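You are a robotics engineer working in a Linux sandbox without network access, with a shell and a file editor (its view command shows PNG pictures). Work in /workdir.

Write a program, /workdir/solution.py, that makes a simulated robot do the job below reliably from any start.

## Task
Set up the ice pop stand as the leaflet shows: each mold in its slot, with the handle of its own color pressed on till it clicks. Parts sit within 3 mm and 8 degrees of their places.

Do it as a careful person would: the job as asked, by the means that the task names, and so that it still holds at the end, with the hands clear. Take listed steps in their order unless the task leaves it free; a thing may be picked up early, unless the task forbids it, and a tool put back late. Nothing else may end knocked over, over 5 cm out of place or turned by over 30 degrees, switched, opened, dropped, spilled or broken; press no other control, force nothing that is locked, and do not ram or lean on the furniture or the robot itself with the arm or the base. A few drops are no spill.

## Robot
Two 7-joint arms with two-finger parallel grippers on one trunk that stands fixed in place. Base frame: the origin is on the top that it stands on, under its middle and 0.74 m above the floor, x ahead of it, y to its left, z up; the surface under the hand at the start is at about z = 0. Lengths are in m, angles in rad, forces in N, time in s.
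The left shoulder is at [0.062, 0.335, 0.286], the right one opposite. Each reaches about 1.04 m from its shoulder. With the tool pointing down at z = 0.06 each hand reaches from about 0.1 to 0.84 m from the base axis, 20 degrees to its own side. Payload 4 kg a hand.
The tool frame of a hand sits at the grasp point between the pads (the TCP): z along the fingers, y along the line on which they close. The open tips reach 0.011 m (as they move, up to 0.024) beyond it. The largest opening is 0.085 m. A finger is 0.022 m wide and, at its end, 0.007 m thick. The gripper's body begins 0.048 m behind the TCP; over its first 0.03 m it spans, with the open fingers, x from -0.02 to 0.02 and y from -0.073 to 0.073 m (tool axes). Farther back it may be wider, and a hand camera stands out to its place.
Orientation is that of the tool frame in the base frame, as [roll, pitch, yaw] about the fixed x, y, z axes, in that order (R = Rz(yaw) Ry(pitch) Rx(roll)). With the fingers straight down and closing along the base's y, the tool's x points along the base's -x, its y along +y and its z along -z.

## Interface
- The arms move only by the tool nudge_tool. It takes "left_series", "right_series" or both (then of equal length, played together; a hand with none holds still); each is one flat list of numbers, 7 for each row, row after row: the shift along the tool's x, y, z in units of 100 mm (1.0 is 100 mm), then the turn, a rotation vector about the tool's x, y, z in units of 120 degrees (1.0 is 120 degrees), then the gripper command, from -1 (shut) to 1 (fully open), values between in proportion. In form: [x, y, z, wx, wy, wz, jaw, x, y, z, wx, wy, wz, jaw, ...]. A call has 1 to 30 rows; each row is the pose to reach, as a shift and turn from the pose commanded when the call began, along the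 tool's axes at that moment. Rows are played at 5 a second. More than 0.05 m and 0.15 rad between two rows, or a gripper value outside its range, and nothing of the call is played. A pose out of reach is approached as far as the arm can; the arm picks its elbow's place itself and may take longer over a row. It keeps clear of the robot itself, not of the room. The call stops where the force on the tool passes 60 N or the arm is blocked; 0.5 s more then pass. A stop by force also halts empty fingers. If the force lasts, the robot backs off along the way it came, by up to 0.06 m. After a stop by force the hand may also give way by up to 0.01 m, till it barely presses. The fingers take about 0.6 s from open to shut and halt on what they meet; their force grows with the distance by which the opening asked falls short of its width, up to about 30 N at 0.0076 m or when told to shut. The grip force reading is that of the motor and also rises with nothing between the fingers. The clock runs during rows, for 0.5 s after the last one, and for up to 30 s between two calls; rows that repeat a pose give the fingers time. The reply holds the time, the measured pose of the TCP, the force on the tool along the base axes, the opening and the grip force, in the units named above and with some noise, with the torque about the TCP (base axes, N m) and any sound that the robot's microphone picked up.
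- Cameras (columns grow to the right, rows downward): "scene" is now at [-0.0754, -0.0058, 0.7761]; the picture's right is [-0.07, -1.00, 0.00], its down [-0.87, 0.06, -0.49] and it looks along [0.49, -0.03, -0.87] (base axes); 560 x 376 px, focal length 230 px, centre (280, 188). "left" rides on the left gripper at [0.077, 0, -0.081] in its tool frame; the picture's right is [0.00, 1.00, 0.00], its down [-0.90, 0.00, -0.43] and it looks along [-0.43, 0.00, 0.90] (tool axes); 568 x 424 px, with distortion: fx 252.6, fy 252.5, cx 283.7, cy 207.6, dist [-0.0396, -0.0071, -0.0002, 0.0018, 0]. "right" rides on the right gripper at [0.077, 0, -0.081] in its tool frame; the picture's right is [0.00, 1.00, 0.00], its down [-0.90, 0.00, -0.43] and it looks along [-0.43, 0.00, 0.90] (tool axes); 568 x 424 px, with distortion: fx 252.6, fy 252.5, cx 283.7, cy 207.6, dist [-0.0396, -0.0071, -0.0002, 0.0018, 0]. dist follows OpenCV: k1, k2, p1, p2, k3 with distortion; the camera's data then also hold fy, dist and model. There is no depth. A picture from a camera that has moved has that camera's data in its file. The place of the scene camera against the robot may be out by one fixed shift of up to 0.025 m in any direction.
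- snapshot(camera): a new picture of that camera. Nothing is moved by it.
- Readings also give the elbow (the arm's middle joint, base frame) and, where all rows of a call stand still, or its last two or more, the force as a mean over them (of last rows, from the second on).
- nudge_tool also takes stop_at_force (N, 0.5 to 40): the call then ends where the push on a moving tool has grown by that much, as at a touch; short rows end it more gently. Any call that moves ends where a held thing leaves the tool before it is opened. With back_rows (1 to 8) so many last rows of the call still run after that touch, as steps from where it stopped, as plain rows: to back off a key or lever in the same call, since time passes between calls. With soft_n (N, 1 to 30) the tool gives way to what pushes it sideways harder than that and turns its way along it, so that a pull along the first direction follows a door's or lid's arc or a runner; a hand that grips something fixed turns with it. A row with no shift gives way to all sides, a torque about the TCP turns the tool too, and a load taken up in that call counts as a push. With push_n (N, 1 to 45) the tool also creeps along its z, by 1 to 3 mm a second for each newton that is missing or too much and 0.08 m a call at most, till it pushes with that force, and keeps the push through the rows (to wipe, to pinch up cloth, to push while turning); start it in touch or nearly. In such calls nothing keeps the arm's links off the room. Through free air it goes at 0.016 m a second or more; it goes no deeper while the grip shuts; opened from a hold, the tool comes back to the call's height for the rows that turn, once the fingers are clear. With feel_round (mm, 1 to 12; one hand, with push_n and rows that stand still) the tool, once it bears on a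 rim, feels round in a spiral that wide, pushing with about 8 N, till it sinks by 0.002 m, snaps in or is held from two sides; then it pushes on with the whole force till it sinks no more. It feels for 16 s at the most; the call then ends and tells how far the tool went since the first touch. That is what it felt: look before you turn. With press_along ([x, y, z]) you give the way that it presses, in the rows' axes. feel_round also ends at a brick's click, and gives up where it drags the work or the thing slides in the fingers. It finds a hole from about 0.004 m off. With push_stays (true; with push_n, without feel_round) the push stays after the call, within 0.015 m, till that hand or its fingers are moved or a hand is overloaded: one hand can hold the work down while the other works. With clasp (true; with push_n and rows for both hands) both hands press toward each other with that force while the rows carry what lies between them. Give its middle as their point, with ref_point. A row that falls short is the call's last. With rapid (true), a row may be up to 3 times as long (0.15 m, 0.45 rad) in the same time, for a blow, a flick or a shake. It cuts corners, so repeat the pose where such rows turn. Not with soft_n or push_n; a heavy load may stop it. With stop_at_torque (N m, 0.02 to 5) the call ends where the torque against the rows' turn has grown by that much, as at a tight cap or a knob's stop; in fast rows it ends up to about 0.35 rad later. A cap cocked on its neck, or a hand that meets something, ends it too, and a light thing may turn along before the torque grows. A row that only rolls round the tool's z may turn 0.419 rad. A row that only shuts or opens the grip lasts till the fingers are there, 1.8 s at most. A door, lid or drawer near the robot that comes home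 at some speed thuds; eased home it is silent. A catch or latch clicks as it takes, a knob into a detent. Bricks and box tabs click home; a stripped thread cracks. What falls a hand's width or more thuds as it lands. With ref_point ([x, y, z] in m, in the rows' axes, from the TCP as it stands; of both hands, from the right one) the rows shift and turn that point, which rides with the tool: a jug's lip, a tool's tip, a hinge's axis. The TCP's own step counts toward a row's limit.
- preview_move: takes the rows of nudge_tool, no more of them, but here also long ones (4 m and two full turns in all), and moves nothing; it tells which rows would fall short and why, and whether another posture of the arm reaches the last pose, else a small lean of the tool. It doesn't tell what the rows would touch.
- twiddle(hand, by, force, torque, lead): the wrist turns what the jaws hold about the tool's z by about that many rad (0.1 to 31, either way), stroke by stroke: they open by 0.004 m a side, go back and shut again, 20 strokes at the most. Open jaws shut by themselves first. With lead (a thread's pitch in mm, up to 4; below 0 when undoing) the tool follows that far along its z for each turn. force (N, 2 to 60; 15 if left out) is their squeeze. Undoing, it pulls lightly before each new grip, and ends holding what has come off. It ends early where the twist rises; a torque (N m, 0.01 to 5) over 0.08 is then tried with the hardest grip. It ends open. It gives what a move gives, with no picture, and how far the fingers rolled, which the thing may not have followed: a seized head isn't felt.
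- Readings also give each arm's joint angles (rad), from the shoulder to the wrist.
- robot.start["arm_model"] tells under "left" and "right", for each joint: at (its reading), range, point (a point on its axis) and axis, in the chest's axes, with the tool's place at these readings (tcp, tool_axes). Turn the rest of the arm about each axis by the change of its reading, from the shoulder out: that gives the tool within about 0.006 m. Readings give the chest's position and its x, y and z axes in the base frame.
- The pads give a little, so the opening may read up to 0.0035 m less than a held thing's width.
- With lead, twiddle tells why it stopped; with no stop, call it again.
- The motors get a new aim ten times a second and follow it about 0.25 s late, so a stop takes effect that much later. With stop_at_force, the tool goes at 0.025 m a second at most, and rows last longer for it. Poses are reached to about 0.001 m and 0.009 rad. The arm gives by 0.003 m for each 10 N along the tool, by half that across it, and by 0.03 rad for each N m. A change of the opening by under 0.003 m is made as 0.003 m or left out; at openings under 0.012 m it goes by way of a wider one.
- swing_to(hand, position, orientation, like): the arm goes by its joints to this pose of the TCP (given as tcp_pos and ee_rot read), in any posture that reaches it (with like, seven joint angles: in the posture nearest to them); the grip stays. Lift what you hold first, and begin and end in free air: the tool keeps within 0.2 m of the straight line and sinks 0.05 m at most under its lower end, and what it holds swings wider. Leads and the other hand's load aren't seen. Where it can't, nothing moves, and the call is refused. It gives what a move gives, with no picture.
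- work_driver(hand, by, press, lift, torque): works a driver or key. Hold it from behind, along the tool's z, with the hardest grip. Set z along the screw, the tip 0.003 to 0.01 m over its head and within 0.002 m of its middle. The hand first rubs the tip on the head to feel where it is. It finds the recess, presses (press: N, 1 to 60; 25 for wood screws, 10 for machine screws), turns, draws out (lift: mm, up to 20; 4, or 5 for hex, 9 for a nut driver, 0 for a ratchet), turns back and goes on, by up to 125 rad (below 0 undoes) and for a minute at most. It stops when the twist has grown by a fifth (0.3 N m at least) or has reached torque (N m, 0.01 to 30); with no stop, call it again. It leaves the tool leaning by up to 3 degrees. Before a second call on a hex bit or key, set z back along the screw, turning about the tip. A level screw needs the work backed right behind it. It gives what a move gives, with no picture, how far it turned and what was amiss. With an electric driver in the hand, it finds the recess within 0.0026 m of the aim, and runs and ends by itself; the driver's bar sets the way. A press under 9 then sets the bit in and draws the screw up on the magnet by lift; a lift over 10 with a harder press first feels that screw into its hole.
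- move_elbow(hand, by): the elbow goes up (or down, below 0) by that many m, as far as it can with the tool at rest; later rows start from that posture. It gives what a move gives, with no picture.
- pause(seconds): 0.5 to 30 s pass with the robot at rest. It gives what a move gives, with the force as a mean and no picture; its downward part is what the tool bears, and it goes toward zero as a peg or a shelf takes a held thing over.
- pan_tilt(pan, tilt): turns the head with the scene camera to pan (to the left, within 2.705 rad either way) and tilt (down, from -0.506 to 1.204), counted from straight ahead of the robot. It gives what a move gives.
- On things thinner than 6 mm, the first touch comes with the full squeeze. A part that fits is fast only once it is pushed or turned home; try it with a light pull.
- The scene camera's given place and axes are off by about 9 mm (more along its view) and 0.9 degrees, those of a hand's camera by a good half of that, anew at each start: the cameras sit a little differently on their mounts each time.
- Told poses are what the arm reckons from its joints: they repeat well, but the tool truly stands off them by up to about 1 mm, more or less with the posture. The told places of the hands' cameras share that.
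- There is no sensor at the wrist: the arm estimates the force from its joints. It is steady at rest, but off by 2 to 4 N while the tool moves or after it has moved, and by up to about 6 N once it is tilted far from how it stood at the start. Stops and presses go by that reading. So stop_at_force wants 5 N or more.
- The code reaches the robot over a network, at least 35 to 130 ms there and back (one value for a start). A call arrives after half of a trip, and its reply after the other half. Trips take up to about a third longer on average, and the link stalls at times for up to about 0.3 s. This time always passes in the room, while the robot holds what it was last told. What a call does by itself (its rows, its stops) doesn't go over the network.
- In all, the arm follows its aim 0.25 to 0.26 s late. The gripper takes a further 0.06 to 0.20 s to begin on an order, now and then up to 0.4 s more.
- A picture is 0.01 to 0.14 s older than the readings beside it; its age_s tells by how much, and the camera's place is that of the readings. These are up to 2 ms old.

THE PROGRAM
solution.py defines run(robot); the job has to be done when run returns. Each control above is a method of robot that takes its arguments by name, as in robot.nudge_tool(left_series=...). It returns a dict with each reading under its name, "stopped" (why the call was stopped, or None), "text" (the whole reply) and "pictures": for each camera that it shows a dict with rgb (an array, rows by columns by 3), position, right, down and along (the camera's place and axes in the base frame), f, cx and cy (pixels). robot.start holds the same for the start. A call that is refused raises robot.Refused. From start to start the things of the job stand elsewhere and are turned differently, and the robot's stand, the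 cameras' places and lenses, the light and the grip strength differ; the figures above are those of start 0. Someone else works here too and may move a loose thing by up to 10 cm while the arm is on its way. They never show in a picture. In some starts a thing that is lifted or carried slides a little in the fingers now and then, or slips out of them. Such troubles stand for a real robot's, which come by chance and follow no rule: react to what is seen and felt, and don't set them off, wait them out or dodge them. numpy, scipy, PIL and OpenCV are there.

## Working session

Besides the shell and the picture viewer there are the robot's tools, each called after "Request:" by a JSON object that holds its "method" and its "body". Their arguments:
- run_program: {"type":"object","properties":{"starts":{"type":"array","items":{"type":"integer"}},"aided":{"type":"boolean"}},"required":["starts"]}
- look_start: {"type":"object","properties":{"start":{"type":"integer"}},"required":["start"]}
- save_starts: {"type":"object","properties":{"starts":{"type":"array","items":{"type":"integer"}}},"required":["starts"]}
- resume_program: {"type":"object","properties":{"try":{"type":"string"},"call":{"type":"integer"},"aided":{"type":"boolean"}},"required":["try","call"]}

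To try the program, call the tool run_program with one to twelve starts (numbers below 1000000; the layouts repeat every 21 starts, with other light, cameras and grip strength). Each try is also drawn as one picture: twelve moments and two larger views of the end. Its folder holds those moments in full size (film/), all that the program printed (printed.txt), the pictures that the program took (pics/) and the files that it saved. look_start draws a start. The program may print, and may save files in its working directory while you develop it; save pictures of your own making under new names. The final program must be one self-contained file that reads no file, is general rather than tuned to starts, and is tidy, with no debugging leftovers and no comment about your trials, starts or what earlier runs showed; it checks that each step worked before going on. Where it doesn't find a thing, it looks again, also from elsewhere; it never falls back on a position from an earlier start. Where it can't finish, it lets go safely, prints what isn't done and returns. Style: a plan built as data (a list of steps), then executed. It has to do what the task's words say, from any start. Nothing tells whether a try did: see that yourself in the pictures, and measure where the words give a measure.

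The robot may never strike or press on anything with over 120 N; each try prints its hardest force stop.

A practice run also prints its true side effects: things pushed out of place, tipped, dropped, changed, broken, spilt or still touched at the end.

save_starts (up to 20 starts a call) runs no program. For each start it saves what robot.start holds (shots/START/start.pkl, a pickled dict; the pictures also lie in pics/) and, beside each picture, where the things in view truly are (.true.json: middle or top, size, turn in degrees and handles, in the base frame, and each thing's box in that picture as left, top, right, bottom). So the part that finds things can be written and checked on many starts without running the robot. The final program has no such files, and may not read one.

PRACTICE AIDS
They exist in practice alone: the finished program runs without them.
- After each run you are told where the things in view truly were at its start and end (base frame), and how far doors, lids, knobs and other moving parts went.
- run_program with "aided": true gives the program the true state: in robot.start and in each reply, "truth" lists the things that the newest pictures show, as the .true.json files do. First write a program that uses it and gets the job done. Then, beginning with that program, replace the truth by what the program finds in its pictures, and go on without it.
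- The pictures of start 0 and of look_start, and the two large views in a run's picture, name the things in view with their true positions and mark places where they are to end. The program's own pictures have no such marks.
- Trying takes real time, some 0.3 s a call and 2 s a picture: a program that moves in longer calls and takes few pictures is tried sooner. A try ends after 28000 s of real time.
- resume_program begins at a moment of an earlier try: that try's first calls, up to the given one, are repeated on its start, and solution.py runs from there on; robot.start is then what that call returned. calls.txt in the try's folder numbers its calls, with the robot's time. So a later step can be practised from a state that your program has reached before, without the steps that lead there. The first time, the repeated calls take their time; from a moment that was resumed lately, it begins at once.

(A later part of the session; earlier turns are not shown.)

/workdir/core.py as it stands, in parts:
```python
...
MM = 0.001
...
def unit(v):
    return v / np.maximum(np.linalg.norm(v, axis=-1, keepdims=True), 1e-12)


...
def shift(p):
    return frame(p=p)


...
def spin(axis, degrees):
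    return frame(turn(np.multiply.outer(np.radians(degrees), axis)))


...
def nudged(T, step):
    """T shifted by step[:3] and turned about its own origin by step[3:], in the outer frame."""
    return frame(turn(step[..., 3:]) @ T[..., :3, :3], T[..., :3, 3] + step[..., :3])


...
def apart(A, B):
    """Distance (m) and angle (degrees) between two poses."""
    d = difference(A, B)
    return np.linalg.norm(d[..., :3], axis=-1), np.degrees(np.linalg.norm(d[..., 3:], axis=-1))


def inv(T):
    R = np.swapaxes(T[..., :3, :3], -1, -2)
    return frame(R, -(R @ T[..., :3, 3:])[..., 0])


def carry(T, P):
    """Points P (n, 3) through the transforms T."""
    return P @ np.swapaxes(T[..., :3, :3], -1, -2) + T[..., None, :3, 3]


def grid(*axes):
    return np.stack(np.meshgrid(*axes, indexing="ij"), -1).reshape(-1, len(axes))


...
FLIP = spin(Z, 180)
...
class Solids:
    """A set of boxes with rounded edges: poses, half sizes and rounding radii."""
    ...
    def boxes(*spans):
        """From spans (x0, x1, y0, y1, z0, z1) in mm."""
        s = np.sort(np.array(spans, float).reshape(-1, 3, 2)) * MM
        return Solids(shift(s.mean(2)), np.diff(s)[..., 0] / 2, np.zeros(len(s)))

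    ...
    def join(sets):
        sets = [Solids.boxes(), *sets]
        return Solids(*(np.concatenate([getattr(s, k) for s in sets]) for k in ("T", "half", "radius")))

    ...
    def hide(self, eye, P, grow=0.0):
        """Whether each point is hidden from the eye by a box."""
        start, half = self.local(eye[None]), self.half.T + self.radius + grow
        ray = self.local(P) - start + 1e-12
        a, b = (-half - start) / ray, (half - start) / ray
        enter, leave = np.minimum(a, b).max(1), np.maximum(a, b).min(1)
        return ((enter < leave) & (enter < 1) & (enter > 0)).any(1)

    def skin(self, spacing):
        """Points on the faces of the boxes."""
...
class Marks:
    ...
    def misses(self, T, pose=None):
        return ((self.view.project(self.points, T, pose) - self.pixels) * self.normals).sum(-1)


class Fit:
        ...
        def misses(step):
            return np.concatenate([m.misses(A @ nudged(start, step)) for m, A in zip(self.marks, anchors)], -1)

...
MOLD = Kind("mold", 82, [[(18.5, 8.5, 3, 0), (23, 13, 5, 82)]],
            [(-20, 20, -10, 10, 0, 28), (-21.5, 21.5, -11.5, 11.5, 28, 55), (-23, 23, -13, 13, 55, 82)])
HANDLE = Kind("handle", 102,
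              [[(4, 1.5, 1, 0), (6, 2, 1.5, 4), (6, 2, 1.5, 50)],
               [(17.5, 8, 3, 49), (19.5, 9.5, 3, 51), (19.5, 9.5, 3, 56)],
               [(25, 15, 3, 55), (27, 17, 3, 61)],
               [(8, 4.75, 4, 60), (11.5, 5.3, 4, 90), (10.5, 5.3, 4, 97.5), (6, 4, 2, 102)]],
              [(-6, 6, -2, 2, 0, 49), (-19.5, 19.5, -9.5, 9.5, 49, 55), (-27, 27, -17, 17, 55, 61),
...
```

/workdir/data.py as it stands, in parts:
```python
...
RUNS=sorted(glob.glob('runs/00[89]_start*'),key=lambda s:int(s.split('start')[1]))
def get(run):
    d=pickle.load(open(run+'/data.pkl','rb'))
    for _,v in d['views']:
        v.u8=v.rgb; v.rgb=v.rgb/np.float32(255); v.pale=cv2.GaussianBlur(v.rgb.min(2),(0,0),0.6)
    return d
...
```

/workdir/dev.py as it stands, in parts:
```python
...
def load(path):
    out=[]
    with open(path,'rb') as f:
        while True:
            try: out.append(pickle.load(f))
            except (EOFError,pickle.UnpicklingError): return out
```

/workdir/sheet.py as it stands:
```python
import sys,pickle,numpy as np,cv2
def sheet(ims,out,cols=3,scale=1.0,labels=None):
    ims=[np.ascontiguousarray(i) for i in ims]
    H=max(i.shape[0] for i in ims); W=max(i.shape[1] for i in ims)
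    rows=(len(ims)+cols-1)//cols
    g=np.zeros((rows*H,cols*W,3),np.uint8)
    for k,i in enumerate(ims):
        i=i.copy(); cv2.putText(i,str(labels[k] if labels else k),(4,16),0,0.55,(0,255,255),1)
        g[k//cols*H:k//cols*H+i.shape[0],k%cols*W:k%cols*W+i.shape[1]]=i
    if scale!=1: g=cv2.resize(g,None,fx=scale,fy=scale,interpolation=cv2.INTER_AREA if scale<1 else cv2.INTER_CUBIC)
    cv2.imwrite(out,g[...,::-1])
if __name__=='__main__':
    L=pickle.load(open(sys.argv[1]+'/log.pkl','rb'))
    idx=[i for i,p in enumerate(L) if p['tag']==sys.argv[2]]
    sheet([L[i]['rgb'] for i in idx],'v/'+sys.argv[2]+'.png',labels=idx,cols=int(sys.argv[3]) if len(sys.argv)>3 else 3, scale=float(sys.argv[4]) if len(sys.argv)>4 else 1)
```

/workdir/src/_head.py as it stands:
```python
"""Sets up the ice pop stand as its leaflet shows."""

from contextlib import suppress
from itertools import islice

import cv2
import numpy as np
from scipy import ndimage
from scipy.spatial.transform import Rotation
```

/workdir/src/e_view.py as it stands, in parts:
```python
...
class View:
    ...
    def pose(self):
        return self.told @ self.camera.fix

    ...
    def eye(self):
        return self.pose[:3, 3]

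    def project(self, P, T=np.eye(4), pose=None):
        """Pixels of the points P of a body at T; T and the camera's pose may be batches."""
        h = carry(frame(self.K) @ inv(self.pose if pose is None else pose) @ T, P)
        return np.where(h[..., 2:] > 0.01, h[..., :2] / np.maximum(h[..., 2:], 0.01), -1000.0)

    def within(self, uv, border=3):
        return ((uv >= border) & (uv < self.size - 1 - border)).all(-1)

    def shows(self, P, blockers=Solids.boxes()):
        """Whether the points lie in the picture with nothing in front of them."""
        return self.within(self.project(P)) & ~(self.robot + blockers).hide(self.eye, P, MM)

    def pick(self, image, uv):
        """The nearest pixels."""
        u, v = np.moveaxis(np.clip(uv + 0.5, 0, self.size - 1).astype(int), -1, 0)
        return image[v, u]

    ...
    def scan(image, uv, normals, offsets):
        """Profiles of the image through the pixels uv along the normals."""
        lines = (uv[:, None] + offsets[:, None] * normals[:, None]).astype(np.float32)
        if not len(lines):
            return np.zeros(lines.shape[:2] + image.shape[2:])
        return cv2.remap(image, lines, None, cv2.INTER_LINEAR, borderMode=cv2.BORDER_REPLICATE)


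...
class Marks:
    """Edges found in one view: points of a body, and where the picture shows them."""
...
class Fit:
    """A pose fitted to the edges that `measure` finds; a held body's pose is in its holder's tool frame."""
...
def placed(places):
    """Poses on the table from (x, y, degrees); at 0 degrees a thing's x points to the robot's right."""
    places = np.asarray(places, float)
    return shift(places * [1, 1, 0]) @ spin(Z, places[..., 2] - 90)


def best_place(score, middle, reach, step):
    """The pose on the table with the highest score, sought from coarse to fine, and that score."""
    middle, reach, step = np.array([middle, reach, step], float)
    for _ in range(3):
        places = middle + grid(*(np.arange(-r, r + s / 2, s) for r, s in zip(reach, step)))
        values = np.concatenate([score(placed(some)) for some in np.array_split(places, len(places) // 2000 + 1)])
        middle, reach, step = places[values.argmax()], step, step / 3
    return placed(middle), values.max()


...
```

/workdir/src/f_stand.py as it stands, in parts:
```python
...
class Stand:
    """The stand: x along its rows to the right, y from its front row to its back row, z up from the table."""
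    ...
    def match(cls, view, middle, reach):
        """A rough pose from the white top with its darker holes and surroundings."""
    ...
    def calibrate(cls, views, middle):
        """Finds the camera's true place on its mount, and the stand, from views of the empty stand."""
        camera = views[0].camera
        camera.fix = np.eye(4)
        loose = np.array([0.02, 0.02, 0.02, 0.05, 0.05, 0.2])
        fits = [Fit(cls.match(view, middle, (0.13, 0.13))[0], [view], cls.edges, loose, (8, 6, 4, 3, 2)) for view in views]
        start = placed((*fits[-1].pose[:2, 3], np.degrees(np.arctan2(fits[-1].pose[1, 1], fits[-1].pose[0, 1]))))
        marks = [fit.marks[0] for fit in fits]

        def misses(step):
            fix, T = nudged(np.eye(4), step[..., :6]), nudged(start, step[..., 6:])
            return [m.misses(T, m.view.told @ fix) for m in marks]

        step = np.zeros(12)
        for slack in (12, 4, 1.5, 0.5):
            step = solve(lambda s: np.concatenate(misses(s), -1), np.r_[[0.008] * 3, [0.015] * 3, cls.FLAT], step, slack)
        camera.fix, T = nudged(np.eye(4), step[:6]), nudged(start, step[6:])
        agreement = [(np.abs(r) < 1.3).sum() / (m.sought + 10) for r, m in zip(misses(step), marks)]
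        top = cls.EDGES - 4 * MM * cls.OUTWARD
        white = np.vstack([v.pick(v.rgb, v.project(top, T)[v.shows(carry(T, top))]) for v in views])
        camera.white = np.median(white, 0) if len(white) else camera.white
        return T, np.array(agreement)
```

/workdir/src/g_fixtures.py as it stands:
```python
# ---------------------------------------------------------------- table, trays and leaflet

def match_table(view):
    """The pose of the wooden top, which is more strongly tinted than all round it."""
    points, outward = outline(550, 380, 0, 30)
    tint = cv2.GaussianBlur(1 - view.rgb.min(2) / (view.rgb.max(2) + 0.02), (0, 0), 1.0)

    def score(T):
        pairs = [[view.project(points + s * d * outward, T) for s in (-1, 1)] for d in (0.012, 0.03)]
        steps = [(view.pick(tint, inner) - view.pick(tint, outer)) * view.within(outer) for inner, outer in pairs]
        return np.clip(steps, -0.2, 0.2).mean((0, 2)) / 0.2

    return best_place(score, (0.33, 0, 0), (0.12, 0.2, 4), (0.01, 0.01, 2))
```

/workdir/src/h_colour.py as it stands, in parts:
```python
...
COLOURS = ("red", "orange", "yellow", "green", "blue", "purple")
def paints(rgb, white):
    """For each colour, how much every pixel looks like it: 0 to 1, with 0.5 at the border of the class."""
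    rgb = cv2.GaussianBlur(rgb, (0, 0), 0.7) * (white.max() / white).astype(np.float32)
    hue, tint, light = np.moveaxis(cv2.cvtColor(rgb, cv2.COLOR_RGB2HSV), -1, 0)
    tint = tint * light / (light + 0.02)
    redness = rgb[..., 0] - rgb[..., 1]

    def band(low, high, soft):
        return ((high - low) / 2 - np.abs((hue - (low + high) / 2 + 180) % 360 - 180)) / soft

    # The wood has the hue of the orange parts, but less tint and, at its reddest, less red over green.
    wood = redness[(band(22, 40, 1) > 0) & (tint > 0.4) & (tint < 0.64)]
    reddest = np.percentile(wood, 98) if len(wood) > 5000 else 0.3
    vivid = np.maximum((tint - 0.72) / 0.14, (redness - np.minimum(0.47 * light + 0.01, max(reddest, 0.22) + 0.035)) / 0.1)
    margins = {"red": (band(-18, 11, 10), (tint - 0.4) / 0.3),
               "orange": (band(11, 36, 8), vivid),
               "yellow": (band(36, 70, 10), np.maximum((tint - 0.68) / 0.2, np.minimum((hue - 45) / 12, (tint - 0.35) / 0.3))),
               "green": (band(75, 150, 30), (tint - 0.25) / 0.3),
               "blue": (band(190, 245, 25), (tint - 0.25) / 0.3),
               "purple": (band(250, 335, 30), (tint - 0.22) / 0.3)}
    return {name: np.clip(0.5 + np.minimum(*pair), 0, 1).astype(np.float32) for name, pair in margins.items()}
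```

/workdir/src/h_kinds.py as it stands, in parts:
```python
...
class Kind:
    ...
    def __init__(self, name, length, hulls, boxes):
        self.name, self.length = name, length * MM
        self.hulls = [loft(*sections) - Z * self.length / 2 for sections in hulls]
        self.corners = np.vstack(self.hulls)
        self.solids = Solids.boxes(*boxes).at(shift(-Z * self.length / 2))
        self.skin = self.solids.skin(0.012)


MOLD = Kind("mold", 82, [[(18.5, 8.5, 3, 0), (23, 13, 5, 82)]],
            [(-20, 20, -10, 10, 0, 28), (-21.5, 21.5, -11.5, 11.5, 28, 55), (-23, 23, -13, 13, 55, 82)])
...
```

View /workdir/v/a.png

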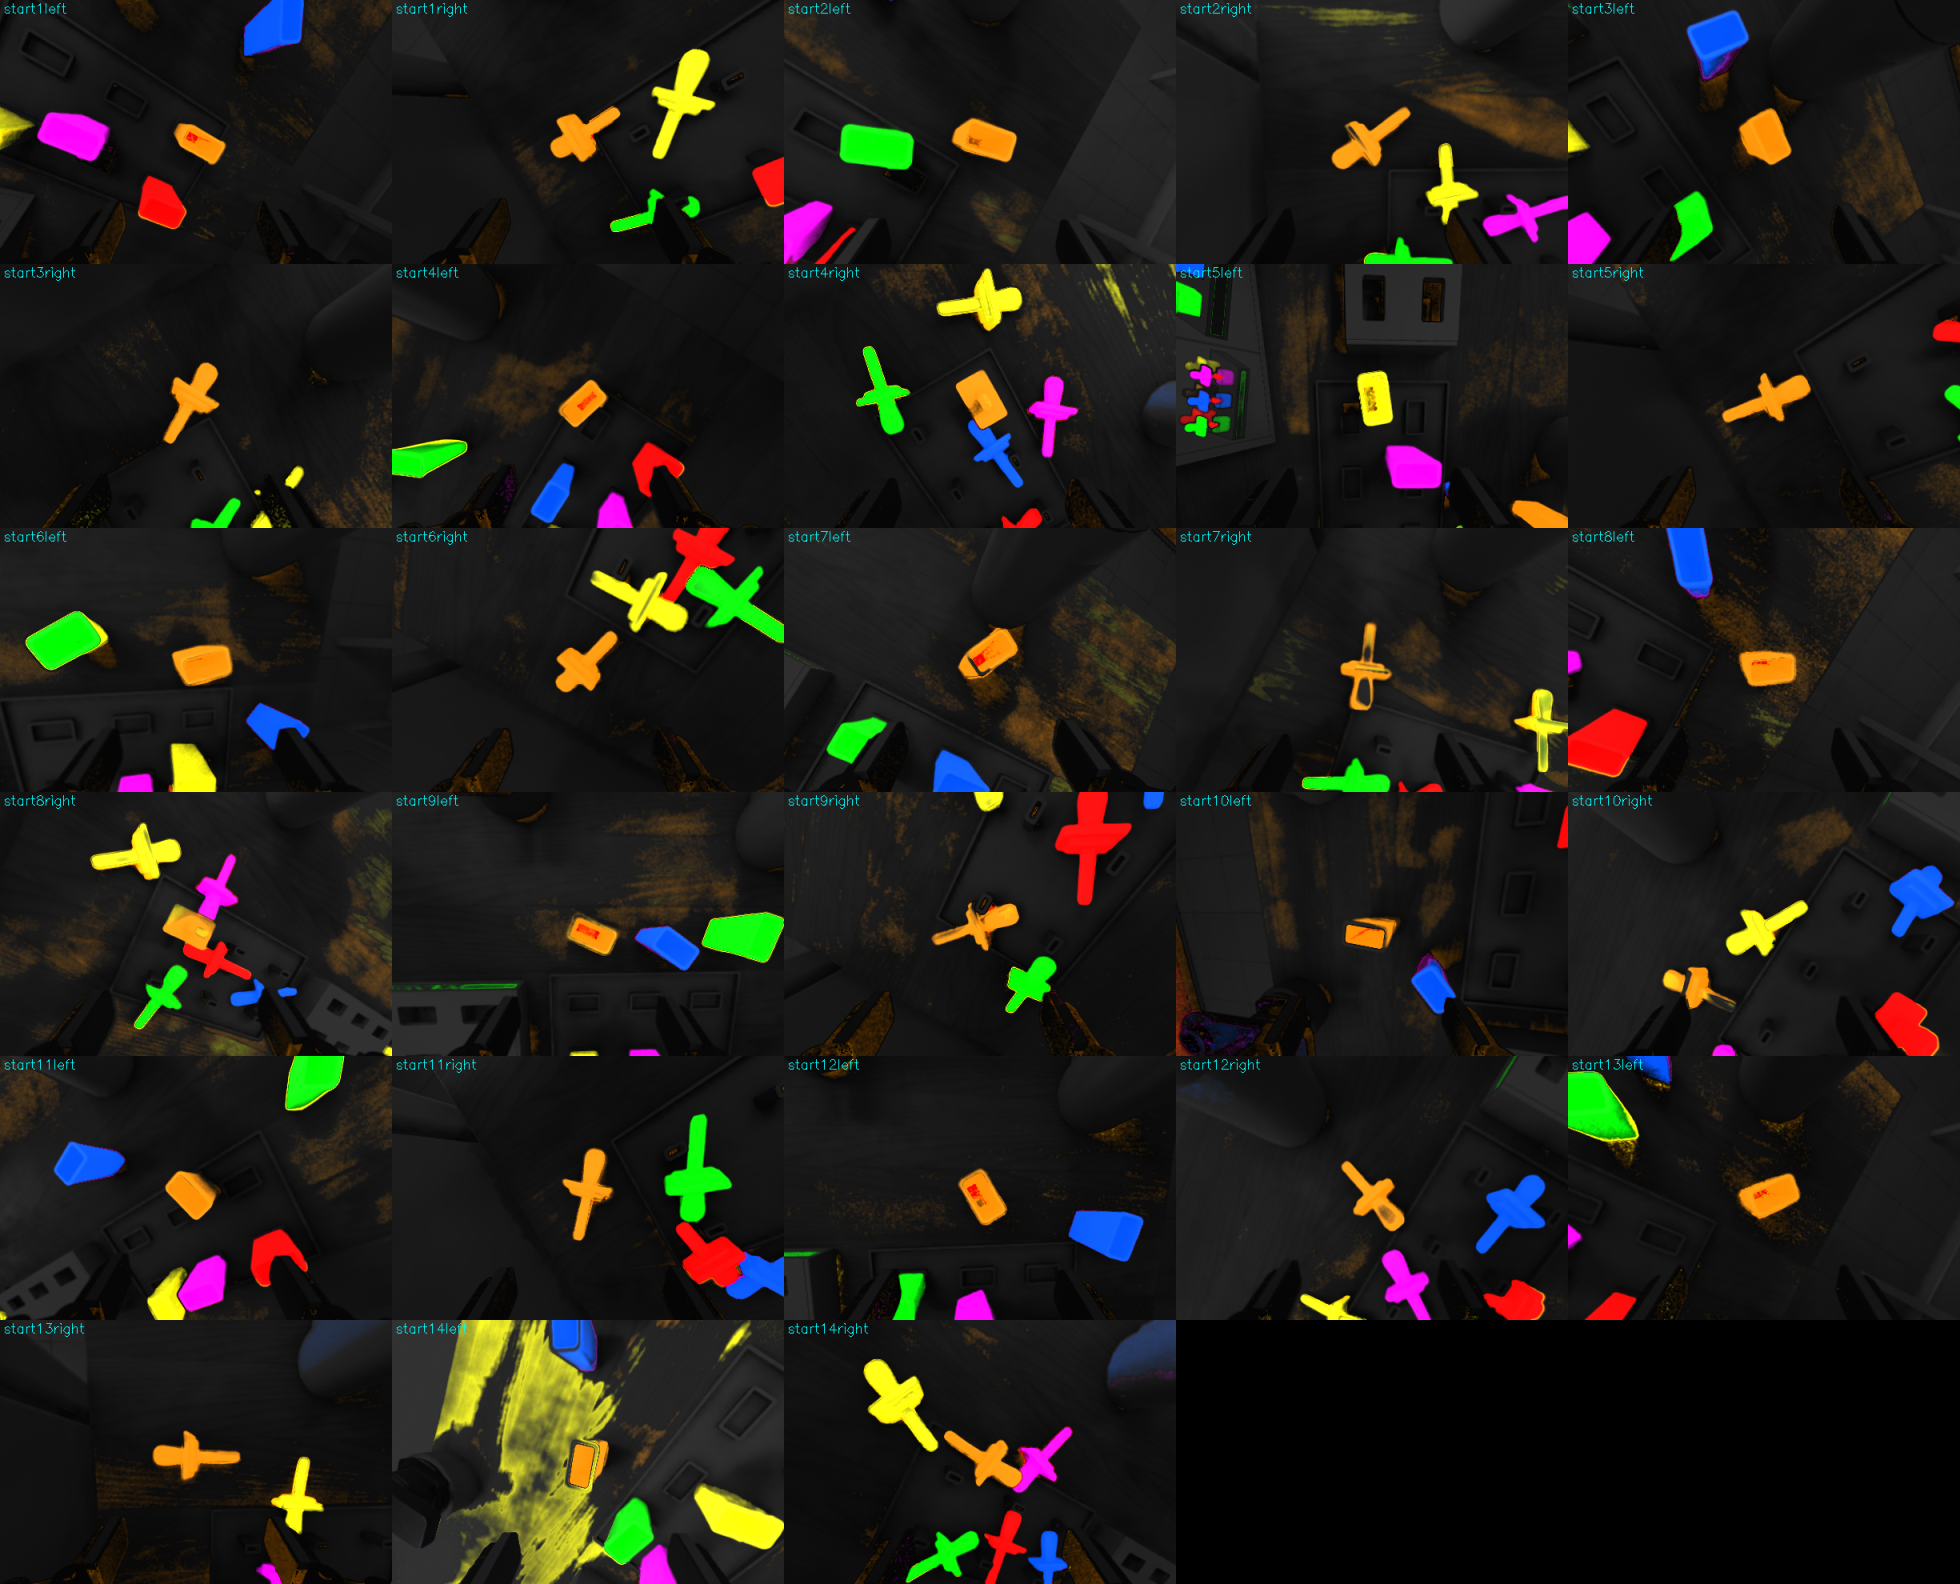

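```bash
cd /workdir; python3 - <<'E'
s=open('src/h_colour.py').read()
s=s.replace('''    rgb = cv2.GaussianBlur(rgb, (0, 0), 0.7) * (white.max() / white).astype(np.float32)
''','''    glare = np.interp((rgb[..., 0] > 0.98).mean(), [0.03, 0.2], [0, 1])
    rgb = cv2.GaussianBlur(rgb, (0, 0), 0.7) * (white.max() / white).astype(np.float32)
''')
s=s.replace('''    margins = {''','''    bright_yellow = np.minimum((hue - 45) / 12, (tint - 0.35 - 0.25 * glare) / 0.3)
    margins = {''')
s=s.replace('''np.minimum((hue - 45) / 12, (tint - 0.35) / 0.3))),''','''bright_yellow)),''')
open('src/h_colour.py','w').write(s)
s=open('src/e_view.py').read()
s=s.replace('''    def project(self''','''    @cached_property
    def paint(self):
        return paints(self.rgb, self.camera.white)

    @cached_property
    def veil(self):
        """The pixels in which the robot hides the table."""
        uv = grid(np.arange(2, self.size[1], 5), np.arange(2, self.size[0], 5))[:, ::-1]
        rays = self.rays(uv)
        ends = self.eye + rays * np.minimum(self.eye[2] / np.maximum(-rays[:, 2:], 0.01), 1)
        coarse = self.robot.hide(self.eye, ends, MM).reshape(len(range(2, self.size[1], 5)), -1)
        return cv2.resize(coarse.astype(np.uint8), tuple(self.size), interpolation=cv2.INTER_NEAREST) > 0

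    def rays(self, uv):
        return unit(np.c_[uv, np.ones(len(uv))] @ np.linalg.inv(self.K).T @ self.pose[:3, :3].T)

    def project(self''')
open('src/e_view.py','w').write(s)
s=open('src/_head.py').read()
s=s.replace('from itertools','from functools import cached_property, partial\nfrom itertools').replace('from scipy.spatial','from scipy.optimize import linear_sum_assignment\nfrom scipy.spatial')
open('src/_head.py','w').write(s)
E
cat > src/i_parts.py <<'E'
class Part:
    """One mold or handle: where it is believed to be, and how to see it."""

    FREE = np.array([0.01, 0.01, 0.01, 0.2, 0.2, 0.2])

    def __init__(self, kind, colour):
        self.kind, self.colour, self.name = kind, colour, f"{colour} {kind.name}"
        self.pose = None
        self.twin = None

    def solids(self):
        return Solids.boxes() if self.pose is None else self.kind.solids.at(self.pose)

    def contour(self, view, T):
        """Points of the part that lie on its outline in the view, their pixels and outward normals."""
        rings = []
        for hull in self.kind.hulls:
            uv = view.project(hull, T)
            order = cv2.convexHull(uv.astype(np.float32), returnPoints=False)[:, 0]
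            if len(order) < 3 or np.abs(uv).max() >= 1000:
                return np.zeros((0, 3)), np.zeros((0, 2)), np.zeros((0, 2))
            order = np.r_[order, order[0]]
            sides = np.diff(uv[order], axis=0)
            rings.append((hull[order], uv[order[:-1]], unit(sides)[:, ::-1] * [1, -1], np.linalg.norm(sides, axis=1)))
        outline = []
        for k, (corners, _, normals, lengths) in enumerate(rings):
            run = np.r_[0, np.cumsum(lengths)]
            at = np.arange(1, run[-1], max(2.5, run[-1] / 120))
            points = np.stack([np.interp(at, run, c) for c in corners.T], 1)
            uv, normals = view.project(points, T), normals[np.searchsorted(run, at) - 1]
            clear = np.ones(len(at), bool)
            for _, starts, outward, _ in rings[:k] + rings[k + 1:]:
                for probe in (uv, uv + 3 * normals):
                    clear &= (probe @ outward.T - (starts * outward).sum(1)).max(1) > 0
            outline.append((points[clear], uv[clear], normals[clear]))
        return (np.vstack(column) for column in zip(*outline))

    def edges(self, view, T, reach, blockers):
        """Where the part's colour ends near each visible point of its outline."""
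        points, uv, normals = self.contour(view, T)
        P = carry(T, points)
        depth = np.linalg.norm(P - view.eye, axis=1, keepdims=True)
        shown = view.shows(P, blockers) & view.shows(view.eye + depth * view.rays(uv - 2 * normals), blockers)
        if self.twin is not None:
            shown &= ~self.twin.solids().hide(view.eye, view.eye + view.rays(uv + 3 * normals), MM)
        points, uv, normals = points[shown], uv[shown], normals[shown]
        offsets = np.arange(-reach - 3.5, reach + 3.6, 0.5)
        paint, rgb = (view.scan(image, uv, normals, offsets) for image in (view.paint[self.colour], view.rgb))
        offsets = offsets[3:-3]
        contrast = np.linalg.norm(rgb[:, 2:-4] - rgb[:, 4:-2], axis=2)
        fall = ndimage.maximum_filter1d(paint, 3, axis=1, origin=1)[:, :-6] - paint[:, 6:]
        best = (fall + np.minimum(contrast, 0.2) - 0.3 * np.abs(offsets) / reach - (np.abs(offsets) > reach)).argmax(1)
        offset = offsets[best]
        for _ in range(3):
            weight = contrast ** 2 * np.exp(-(offsets - offset[:, None]) ** 2 / 2.5) + 1e-12
            offset = weight @ offsets / weight.sum(1)
        return Marks(view, points, normals, uv + offset[:, None] * normals, fall[np.arange(len(uv)), best] > 0.3)

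    def fit(self, start, views, blockers, spread=FREE, reaches=(8, 5, 3, 2), holder=None):
        return Fit(start, views, partial(self.edges, blockers=blockers), spread, reaches, holder)

    def search(self, views, blockers, allowed):
        """The best fit anywhere in the views where `allowed(points)` holds; None if nothing has its colour."""
        masks, fields = [], []
        for view in views:
            mask = view.paint[self.colour] > 0.5
            if self.twin is not None and self.twin.pose is not None:
                spots = np.argwhere(mask)
                mask[tuple(spots[self.twin.solids().hide(view.eye, view.eye + view.rays(spots[:, ::-1]), MM)].T)] = False
            unknown = view.veil | (np.max(list(view.paint.values()), 0) > 0.5)
            mask = cv2.morphologyEx((mask & ~view.veil).astype(np.uint8), cv2.MORPH_OPEN, np.ones((2, 2)))
            mask = cv2.morphologyEx(mask, cv2.MORPH_CLOSE, np.ones((3, 3)))
            field = 1 - 1 / (1 + cv2.distanceTransform(1 - mask, cv2.DIST_L2, 3) / 4)
            field[unknown] = np.minimum(field[unknown], 0.5)
            field[[0, -1]] = field[:, [0, -1]] = 0.5
            masks.append(mask)
            fields.append(field)

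        def misfit(T, points=self.kind.cloud):
            return np.mean([view.pick(field, view.project(points, T)).mean(-1) for view, field in zip(views, fields)], 0)

        spots = []
        for view, mask in zip(views, masks):
            _, _, stats, middles = cv2.connectedComponentsWithStats(mask)
            rays = view.rays(middles[1:][stats[1:, cv2.CC_STAT_AREA] > 60])
            rays = rays[rays[:, 2] < -0.15]
            spots += [view.eye + rays * (height - view.eye[2]) / rays[:, 2:] for height in np.arange(0.015, 0.12, 0.012)]
        spots = np.vstack(spots)
        spots = spots[allowed(spots)]
        spots = spots[np.argsort(misfit(shift(spots), 0.006 * grid([-1, 1], [-1, 1], [-1, 1])))]
        fits = []
        while len(spots) and len(fits) < 9 and not any(fit.support > 0.75 for fit in fits):
            fits += [self.fit(T, views, blockers) for T in self.guesses(spots[0], misfit)]
            spots = spots[np.linalg.norm(spots - spots[0], axis=1) > 0.04]
        return max(fits, key=lambda fit: fit.hits.sum() * fit.support ** 2, default=None)

    def guesses(self, spot, misfit):
        """Three unlike poses near the spot that keep the part inside its colour, by a random search."""
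        random = np.random.default_rng(0)
        yaw, tilt, roll = grid(np.arange(0, 360, 20), [0, 0, 75, 90, 108, 180], [0, 0, 90]).T
        poses = nudged(shift(spot) @ spin(Z, yaw) @ spin(X, tilt) @ spin(Z, roll), random.normal(size=(len(yaw), 6)) * 0.005)
        for size, count in ((1, 160), (1, 80), (0.8, 50), (0.6, 30), (0.5, 20), (0.4, 14), (0.3, 10), (0.2, 10), (0.15, 3)):
            steps = random.normal(size=(max(500 // len(poses), 3), len(poses), 6)) * size * [.012, .012, .012, .15, .15, .2]
            steps[0] = 0
            tries = nudged(poses, steps)
            tries[..., 2, 3] -= np.minimum(carry(tries, self.kind.cloud)[..., 2].min(-1), 0)
            costs = misfit(tries)
            poses, costs = tries[costs.argmin(0), np.arange(len(poses))], costs.min(0)
            poses = poses[np.argsort(costs)]
            alike = (poses[:, :3, 2] @ poses[:, :3, 2].T > 0.95) & (np.abs(poses[:, :3, 0] @ poses[:, :3, 0].T) > 0.93)
            poses = poses[np.argsort(np.tril(alike, -1).sum(1) > (2 if count > 20 else 0), kind="stable")[:count]]
        return poses
E
python3 - <<'E'
s=open('/workdir/src/h_kinds.py').read()
s=s.replace('''        self.skin = self.solids.skin(0.012)
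''','''        self.skin = self.solids.skin(0.012)
        corners = np.vstack([hull[1::4] for hull in self.hulls])
        self.cloud = np.vstack([corners * [0.85, 0.8, 0.98], np.outer(np.linspace(-0.4, 0.4, 9), Z) * self.length])
''')
open('/workdir/src/h_kinds.py','w').write(s)
E
cat >> src/g_fixtures.py <<'E'


def tray_solids(posts):
    """A tray with its rim and six posts (for handles) or collars (for molds)."""
    a, b, height = (9.5, 5.5, 36) if posts else (23, 13, 12)
    return Solids.boxes((-135, 135, -85, 85, 0, 4), (-135, -131, -85, 85, 0, 14), (131, 135, -85, 85, 0, 14),
                        (-135, 135, -85, -81, 0, 14), (-135, 135, 81, 85, 0, 14),
                        *((x - a, x + a, y - b, y + b, 0, height) for x in (-88, 0, 88) for y in (-42, 42)))


def match_tray(views, middle):
    """The pose of a grey tray on the wood."""
    points, outward = outline(135, 85, 14, 14)
    tints = [np.minimum(1 - view.rgb.min(2) / (view.rgb.max(2) + 0.02), 0.5) for view in views]
    tints = [np.where(view.veil, np.nan, cv2.GaussianBlur(tint, (0, 0), 1.0)) for view, tint in zip(views, tints)]

    def score(T, gaps):
        steps = []
        for view, tint in zip(views, tints):
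            inner, outer = (view.project(points + gap * outward, T) for gap in gaps)
            step = np.clip(view.pick(tint, outer) - view.pick(tint, inner), -0.25, 0.25)
            steps.append(np.nan_to_num(step) * view.within(inner) * view.within(outer))
        return np.mean(steps, (0, 2)) / 0.25

    T, value = best_place(partial(score, gaps=(-0.008, 0.014)), (*middle, 0), (0.12, 0.12, 30), (0.012, 0.012, 6))
    return best_place(partial(score, gaps=(-0.002, 0.002)), place_of(T), (0.012, 0.012, 4), (0.003, 0.003, 1))[0], value


class Leaflet:
    """The leaflet, a tent of card; its panel "from above" shows which colour goes in which slot."""

    FACE = shift((0, -0.093, 0)) @ spin(X, 70)
    PATCHES = np.array([(x, y, 0) for y in (82, 47) for x in (82, 123, 164)]) * MM
    BODY = (Solids.boxes((-210, 210, 0, 284, -6, 1)).at(FACE) + Solids.boxes((-210, 210, 0, 284, -6, 1)).at(FLIP @ FACE)
            + Solids.boxes((-210, 210, -45, 45, 0, 130)))

    @classmethod
    def read(cls, view):
        """Its pose, the colours of the slots, and how sure the least sure of them is."""
        paint = np.stack([view.paint[colour] for colour in COLOURS], -1)
        painted = paint.max(2)
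        inside = carry(cls.FACE, (cls.PATCHES[:, None] + grid([-9, 0, 9], [-4, 4], [0]) * MM).reshape(-1, 3))
        between = carry(cls.FACE, np.vstack([cls.PATCHES + [0, s * 0.0175, 0] for s in (1, -1)]
                                            + [cls.PATCHES + [s * 0.0205, 0, 0] for s in (1, -1)]))

        def shares(T):
            return view.pick(paint, view.project(inside, T)).reshape(T.shape[:-2] + (6, 6, 6)).mean(-2)

        def score(T):
            share = shares(T)
            return share.max(-1).mean(-1) + share.max(-2).mean(-1) - view.pick(painted, view.project(between, T)).mean(-1)

        T = best_place(score, (0.58, 0, 0), (0.13, 0.32, 24), (0.007, 0.007, 8))[0]
        share = shares(T)
        slots, colours = linear_sum_assignment(-share)
        return T, [COLOURS[k] for k in colours], share[slots, colours].min()
E
python3 - <<'E'
s=open('/workdir/src/e_view.py').read()
s=s.replace('''def best_place(''','''def place_of(T):
    return np.array([T[0, 3], T[1, 3], np.degrees(np.arctan2(T[1, 1], T[0, 1]))])


def best_place(''')
open('/workdir/src/e_view.py','w').write(s)
s=open('/workdir/src/f_stand.py').read()
s=s.replace('''placed((*fits[-1].pose[:2, 3], np.degrees(np.arctan2(fits[-1].pose[1, 1], fits[-1].pose[0, 1]))))''','placed(place_of(fits[-1].pose))')
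open('/workdir/src/f_stand.py','w').write(s)
E
./build.sh; cat > t6.py <<'E'
from data import *
import time,json,sys
TR=pickle.load(open('truths.pkl','rb'))
for r in RUNS:
    d=get(r); k=int(r.split('start')[1]); things=json.load(open(f'shots/{k}/pics/000_scene.true.json'))['things']
    S=d['stand']; out=[]
    for h,side in(('left',1),('right',-1)):
        V=[v for t,v in d['views'] if t=='survey' and v.camera.name==h]; t=time.time()
        T,sc=match_tray(V,(0.33,S[1,3]+side*0.285)); tr=[t for t in things if t['name']=='parts tray' and (t['centre'][1]-S[1,3])*side>0][0]
        out.append(f"{(place_of(T)-[*tr['centre'][:2],tr['yaw']+90])*[1e3,1e3,1]} {sc:.2f} {time.time()-t:.1f}s")
    v=[v for t,v in d['views'] if t=='scene'][1]; t=time.time(); S1,_=Stand.match(v,(0.33,0),(0.16,0.32))
    top=Stand.EDGES-4*MM*Stand.OUTWARD; v.camera.white=np.median(v.pick(v.rgb,v.project(top,S1)),0)
    T,cols,sure=Leaflet.read(v); T=shift(S[:3,3]-S1[:3,3])@T; lf=[t for t in things if t['name']=='leaflet'][0]
    print(k,*out,(place_of(T)-[*lf['centre'][:2],lf['yaw']+90])*[1e3,1e3,1],''.join(c[0] for c in cols),round(sure,2),round(time.time()-t,1))
E
python3 t6.py
```

```text
1 [-0.67 -0.98 -0.22] 0.79 0.3s [-1.    0.69 -0.22] 0.68 0.3s [14.99 -7.09 -2.78] roygbp 0.4 0.4
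2 [ 0.33  0.39 -0.11] 0.75 0.3s [ 1.33  0.72 -0.22] 0.82 0.3s [-5.11  2.83  0.  ] roygbp 0.45 0.4
3 [0.33 0.58 1.11] 0.54 0.2s [-0.33  0.58  0.33] 0.73 0.3s [8.04 0.58 0.89] roygbp 0.48 0.4
4 [-1.   -0.3  -0.89] 0.60 0.2s [-0.33  0.03  0.33] 0.68 0.2s [13.57 -1.52  0.  ] roygbp 0.57 0.4
5 [0.33 0.74 0.56] 0.69 0.2s [-0.33  0.08  0.33] 0.78 0.2s [ 9.44  1.85 -0.33] roygbp 0.42 0.4
6 [-0.33 -0.98  0.22] 0.78 0.2s [-0.67  0.36  0.  ] 0.77 0.2s [ 9.01 -3.75 -2.78] roygbp 0.34 0.4
7 [ 0.33 -0.49  0.  ] 0.71 0.3s [-1.33  0.85 -0.11] 0.77 0.2s [-1.94 -4.15 -1.33] roygbp 0.51 0.4
8 [-1.   -0.12 -0.22] 0.72 0.2s [ 0.67  0.88 -0.  ] 0.81 0.3s [8.08 5.1  0.11] roygbp 0.61 0.4
9 [ 0.33 -0.02  0.44] 0.70 0.3s [0.33 0.65 0.22] 0.75 0.3s [7.58 2.76 1.33] roygbp 0.5 0.4
10 [-0.67 -0.41  0.22] 0.81 0.3s [-0.33  0.26  0.67] 0.74 0.2s [2.03 6.37 1.44] roygbp 0.55 0.4
11 [-1.   -0.11  0.22] 0.71 0.2s [-0.33  0.56  2.11] 0.68 0.2s [ 5.38 -1.   -0.11] roygbp 0.48 0.4
12 [-0.33 -1.14 -0.22] 0.72 0.2s [-0.67  0.52 -0.44] 0.84 0.3s [20.02 -3.92 -4.11] roygbp 0.42 0.4
13 [ 0.33 -0.04  0.11] 0.59 0.2s [ 1.33  0.3  -0.22] 0.57 0.2s [4.13 2.85 1.44] roygbp 0.5 0.4
14 [-0.67 -0.53 -0.44] 0.77 0.3s [-0.33 -0.86  0.  ] 0.58 0.2s [ 4.08 -0.75 -0.89] roygbp 0.48 0.4
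```

```bash
cd /workdir; cat > t7.py <<'E'
from data import *
import time,json,sys
TR=pickle.load(open('truths.pkl','rb'))
def err(T,U):
    a=min(apart(T,U)[1],apart(T@FLIP,U)[1]); return apart(T,U)[0]*1000,a
sel=[int(a) for a in sys.argv[1:]]
for r in RUNS:
    k=int(r.split('start')[1])
    if sel and k not in sel: continue
    d=get(r); things=json.load(open(f'shots/{k}/pics/000_scene.true.json'))['things']; S=d['stand']
    B=Stand.BODY.at(S)
    for t in things:
        if t['name']=='parts tray': B=B+tray_solids(t['size'][2]>.02).at(placed((*t['centre'][:2],t['yaw']+90)))
    out=[]; t0=time.time()
    for h,kind in(('left',MOLD),('right',HANDLE)):
        V=[v for t,v in d['views'] if t=='survey' and v.camera.name==h]
        for c in COLOURS:
            p=Part(kind,c); f=p.search(V,B,lambda P:(P[:,0]<0.62)&(P[:,0]>0.03))
            U=[T for n,cc,T in TR[r] if n==kind.name and cc==c]
            if f is None: out.append(f'{c[0]}:none'); continue
            e=err(f.pose,U[0]) if U else (-1,-1)
            out.append(f"{c[0]}:{e[0]:.1f}/{e[1]:.0f}/{f.support:.2f}"+('' if e[0]<3 and e[1]<5 else f'!{f.hits}'))
        out.append('\n  ' if h=='left' else '')
    print(k,*out,round(time.time()-t0,1))
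E
python3 t7.py
```

```text
1 r:2.8/1/0.92 o:2.1/1/0.78 y:1.3/1/0.90 g:3.4/1/0.84![63 51 63] b:-1.0/-1/0.41 p:2.5/4/0.81 
   r:1.3/1/0.95 o:2.5/0/0.87 y:1.7/5/0.90![100  81  70] g:1.0/5/0.89 b:1.6/1/0.85 p:2.7/22/0.84![86 64 25]  1.2
2 r:2.8/1/0.78 o:2.5/2/0.77 y:1.1/2/0.86 g:1.6/1/0.86 b:1.5/1/0.88 p:1.2/1/0.91 
   r:1.0/1/0.93 o:1.5/9/0.83![81 57 99] y:1.5/1/0.87 g:0.4/0/0.89 b:1.8/3/0.79 p:1.5/3/0.82  1.1
3 r:3.4/2/0.77![37 57 39] o:2.4/1/0.85 y:2.5/1/0.85 g:2.3/3/0.82 b:4.8/4/0.76![ 2 64 59] p:2.3/2/0.88 
   r:1.2/1/0.95 o:1.2/1/0.87 y:0.7/2/0.87 g:0.7/1/0.89 b:1.0/0/0.89 p:1.2/2/0.84  1.2
4 r:1.4/1/0.86 o:1.0/1/0.79 y:5.1/7/0.76![59 31 43] g:0.9/2/0.78 b:2.7/1/0.88 p:1.2/1/0.75 
   r:1.5/1/0.86 o:1.6/4/0.76 y:1.1/4/0.71 g:2.3/0/0.84 b:0.5/1/0.90 p:0.8/1/0.86  1.5
5 r:1.2/2/0.81 o:8.3/111/0.39![59  0 11] y:5.0/2/0.79![46 34 41] g:1.1/1/0.90 b:2.0/2/0.80 p:2.4/3/0.78 
   r:0.7/1/0.94 o:1.6/1/0.85 y:2.9/18/0.83![106  30   0] g:0.7/2/0.89 b:3.1/15/0.80![47 89 29] p:0.9/1/0.86  1.2
6 r:3.2/1/0.76![49 46 43] o:3.7/5/0.63![55 19 74] y:1.4/1/0.82 g:5.6/2/0.74![66 45 64] b:2.1/3/0.94 p:2.9/1/0.91 
   r:1.1/1/0.89 o:1.6/1/0.84 y:2.0/5/0.84 g:1.5/6/0.70![79 78 57] b:0.7/1/0.85 p:0.9/0/0.87  1.5
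7 r:1.1/1/0.90 o:3.0/5/0.67 y:0.4/1/0.68 g:2.7/1/0.67 b:2.0/0/0.80 p:0.9/2/0.87 
   r:0.8/1/0.91 o:0.5/1/0.82 y:0.8/1/0.81 g:0.9/2/0.86 b:1.0/1/0.91 p:1.0/1/0.92  1.4
8 r:3.4/2/0.90![50 53 50] o:1.5/2/0.89 y:3.3/4/0.80![39 54 45] g:3.1/1/0.72![54 10 58] b:0.6/0/0.95 p:0.8/1/0.86 
   r:0.8/1/0.86 o:1.2/1/0.74 y:1.0/1/0.90 g:0.2/2/0.87 b:1.2/7/0.91![96 79 68] p:1.1/3/0.70  1.6
9 r:1.4/3/0.85 o:2.7/1/0.74 y:1.5/1/0.88 g:1.0/1/0.86 b:1.1/1/0.79 p:0.8/1/0.91 
   r:0.8/4/0.90 o:8.6/63/0.46![31 16 18] y:1.4/4/0.84 g:1.6/0/0.93 b:1.3/2/0.88 p:0.8/0/0.94  1.4
10 r:3.8/2/0.72![45 31 40] o:3.6/3/0.80![62 48 40] y:1.2/1/0.83 g:5.0/10/0.51![37 29 33] b:2.5/1/0.83 p:0.9/1/0.77 
   r:1.3/4/0.83 o:1.5/0/0.84 y:1.9/11/0.87![ 74 118  83] g:1.3/1/0.96 b:1.9/1/0.90 p:0.6/1/0.90  1.3
11 r:0.5/2/0.82 o:2.8/2/0.83 y:4.4/6/0.72![45 27 47] g:0.8/0/0.87 b:2.9/1/0.93 p:1.9/2/0.84 
   r:4.6/2/0.82![91 98 51] o:5.4/15/0.85![113  70  63] y:4.9/12/0.86![ 90 103 108] g:2.6/2/0.84 b:3.7/4/0.91![90 86 44] p:8.8/10/0.83![89 56  0]  1.3
12 r:1.7/2/0.86 o:1.9/1/0.79 y:1.4/1/0.86 g:1.7/1/0.78 b:1.3/2/0.94 p:2.9/1/0.84 
   r:0.4/1/0.94 o:1.0/1/0.83 y:1.4/1/0.80 g:34.7/122/0.43![13  0 19] b:1.1/1/0.91 p:1.3/1/0.81  1.4
13 r:3.4/2/0.85![40 58 50] o:1.3/2/0.90 y:1.6/1/0.87 g:1.7/1/0.76 b:3.8/0/0.88![73 48  4] p:2.7/2/0.82 
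   r:1.0/1/0.94 o:1.3/6/0.75![ 31  13 112] y:1.1/2/0.90 g:0.9/1/0.84 b:2.5/1/0.86 p:1.4/94/0.73![59 52 75]  1.4
14 r:2.4/2/0.79 o:3.8/3/0.72![58 54 47] y:8.5/176/0.39![20 28 34] g:4.8/3/0.64![33 44 23] b:12.7/27/0.33![21 21 16] p:4.8/2/0.72![37 46 47] 
   r:1.1/2/0.88 o:1.0/14/0.89![ 97 118  85] y:1.2/1/0.89 g:1.0/1/0.84 b:2.1/9/0.84![85 72 69] p:0.6/3/0.79  1.7
```

```bash
cd /workdir; cat >> data.py <<'E'
def zoom(v,part,T,s=4,size=380,marks=None,B=None):
    c=v.project(np.zeros((1,3)),T)[0]; M=np.array([[s,0,size/2-s*c[0]],[0,s,size/2-s*c[1]]])
    im=cv2.warpAffine((v.rgb*255).astype(np.uint8),M,(size,size),flags=cv2.INTER_CUBIC)
    P,uv,n=part.contour(v,T)
    for q in uv@M[:,:2].T+M[:,2]: cv2.circle(im,tuple(np.round(q).astype(int).tolist()),1,(0,255,255),-1)
    if marks is not None:
        for q in marks.pixels@M[:,:2].T+M[:,2]: cv2.circle(im,tuple(np.round(q).astype(int).tolist()),1,(0,0,0),-1)
    return im
def fixtures(k,d):
    import json
    things=json.load(open(f'shots/{k}/pics/000_scene.true.json'))['things']; B=Stand.BODY.at(d['stand'])
    for t in things:
        if t['name']=='parts tray': B=B+tray_solids(t['size'][2]>.02).at(placed((*t['centre'][:2],t['yaw']+90)))
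    return B
E
python3 - <<'E'
from data import *
TR=pickle.load(open('truths.pkl','rb')); ims=[];lab=[]; R=[]
for r in RUNS:
    k=int(r.split('start')[1]); d=get(r); B=fixtures(k,d)
    for n,c,T in TR[r]:
        if n!='mold' or c in('orange','yellow'): continue
        p=Part(MOLD,c)
        for t,v in d['views']:
            if t in('near','cal','survey') and v.shows(carry(T,MOLD.skin),B).mean()>.97 and np.linalg.norm(v.eye-T[:3,3])<.33:
                m=p.edges(v,T,3,B); mm=np.linalg.norm(carry(T,m.points)-v.eye,axis=1)/.2525
                R.append(np.c_[m.points*1000,-m.misses(T)*mm,np.full(len(mm),COLOURS.index(c))])
                ang=np.degrees(np.arccos(unit(v.eye-T[:3,3])[2]))
                if ang>38 and len(ims)<15 and t=='near' and k!=14: ims.append(zoom(v,p,T,marks=m,s=3)); lab.append(f'{k}{c}')
R=np.vstack(R)
for lo,hi in((-42,-40.9),(-40.9,-30),(-30,-15),(-15,0),(0,15),(15,30),(30,40.9),(40.9,42)):
    m=(R[:,2]>=lo)&(R[:,2]<hi); print(lo,hi,m.sum(),[round(float(np.median(R[m&(R[:,4]==c),3])),2) for c in(0,3,4,5)])
sheet(ims,'v/a.png',cols=5,labels=lab)
E
```

```text
-42 -40.9 628 [nan, 0.02, -0.01, nan]
-40.9 -30 191 [nan, 0.31, 0.41, nan]
-30 -15 269 [nan, -0.08, 0.49, nan]
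-15 0 276 [nan, -0.37, 0.37, nan]
0 15 280 [nan, -0.56, 0.06, nan]
15 30 290 [nan, -0.56, -0.18, nan]
30 40.9 203 [nan, -0.47, -0.37, nan]
40.9 42 1630 [nan, -0.14, -0.26, nan]
numpy/_core/fromnumeric.py:3860: RuntimeWarning: Mean of empty slice.
  return _methods._mean(a, axis=axis, dtype=dtype,
numpy/_core/_methods.py:144: RuntimeWarning: invalid value encountered in scalar divide
  ret = ret.dtype.type(ret / rcount)
```

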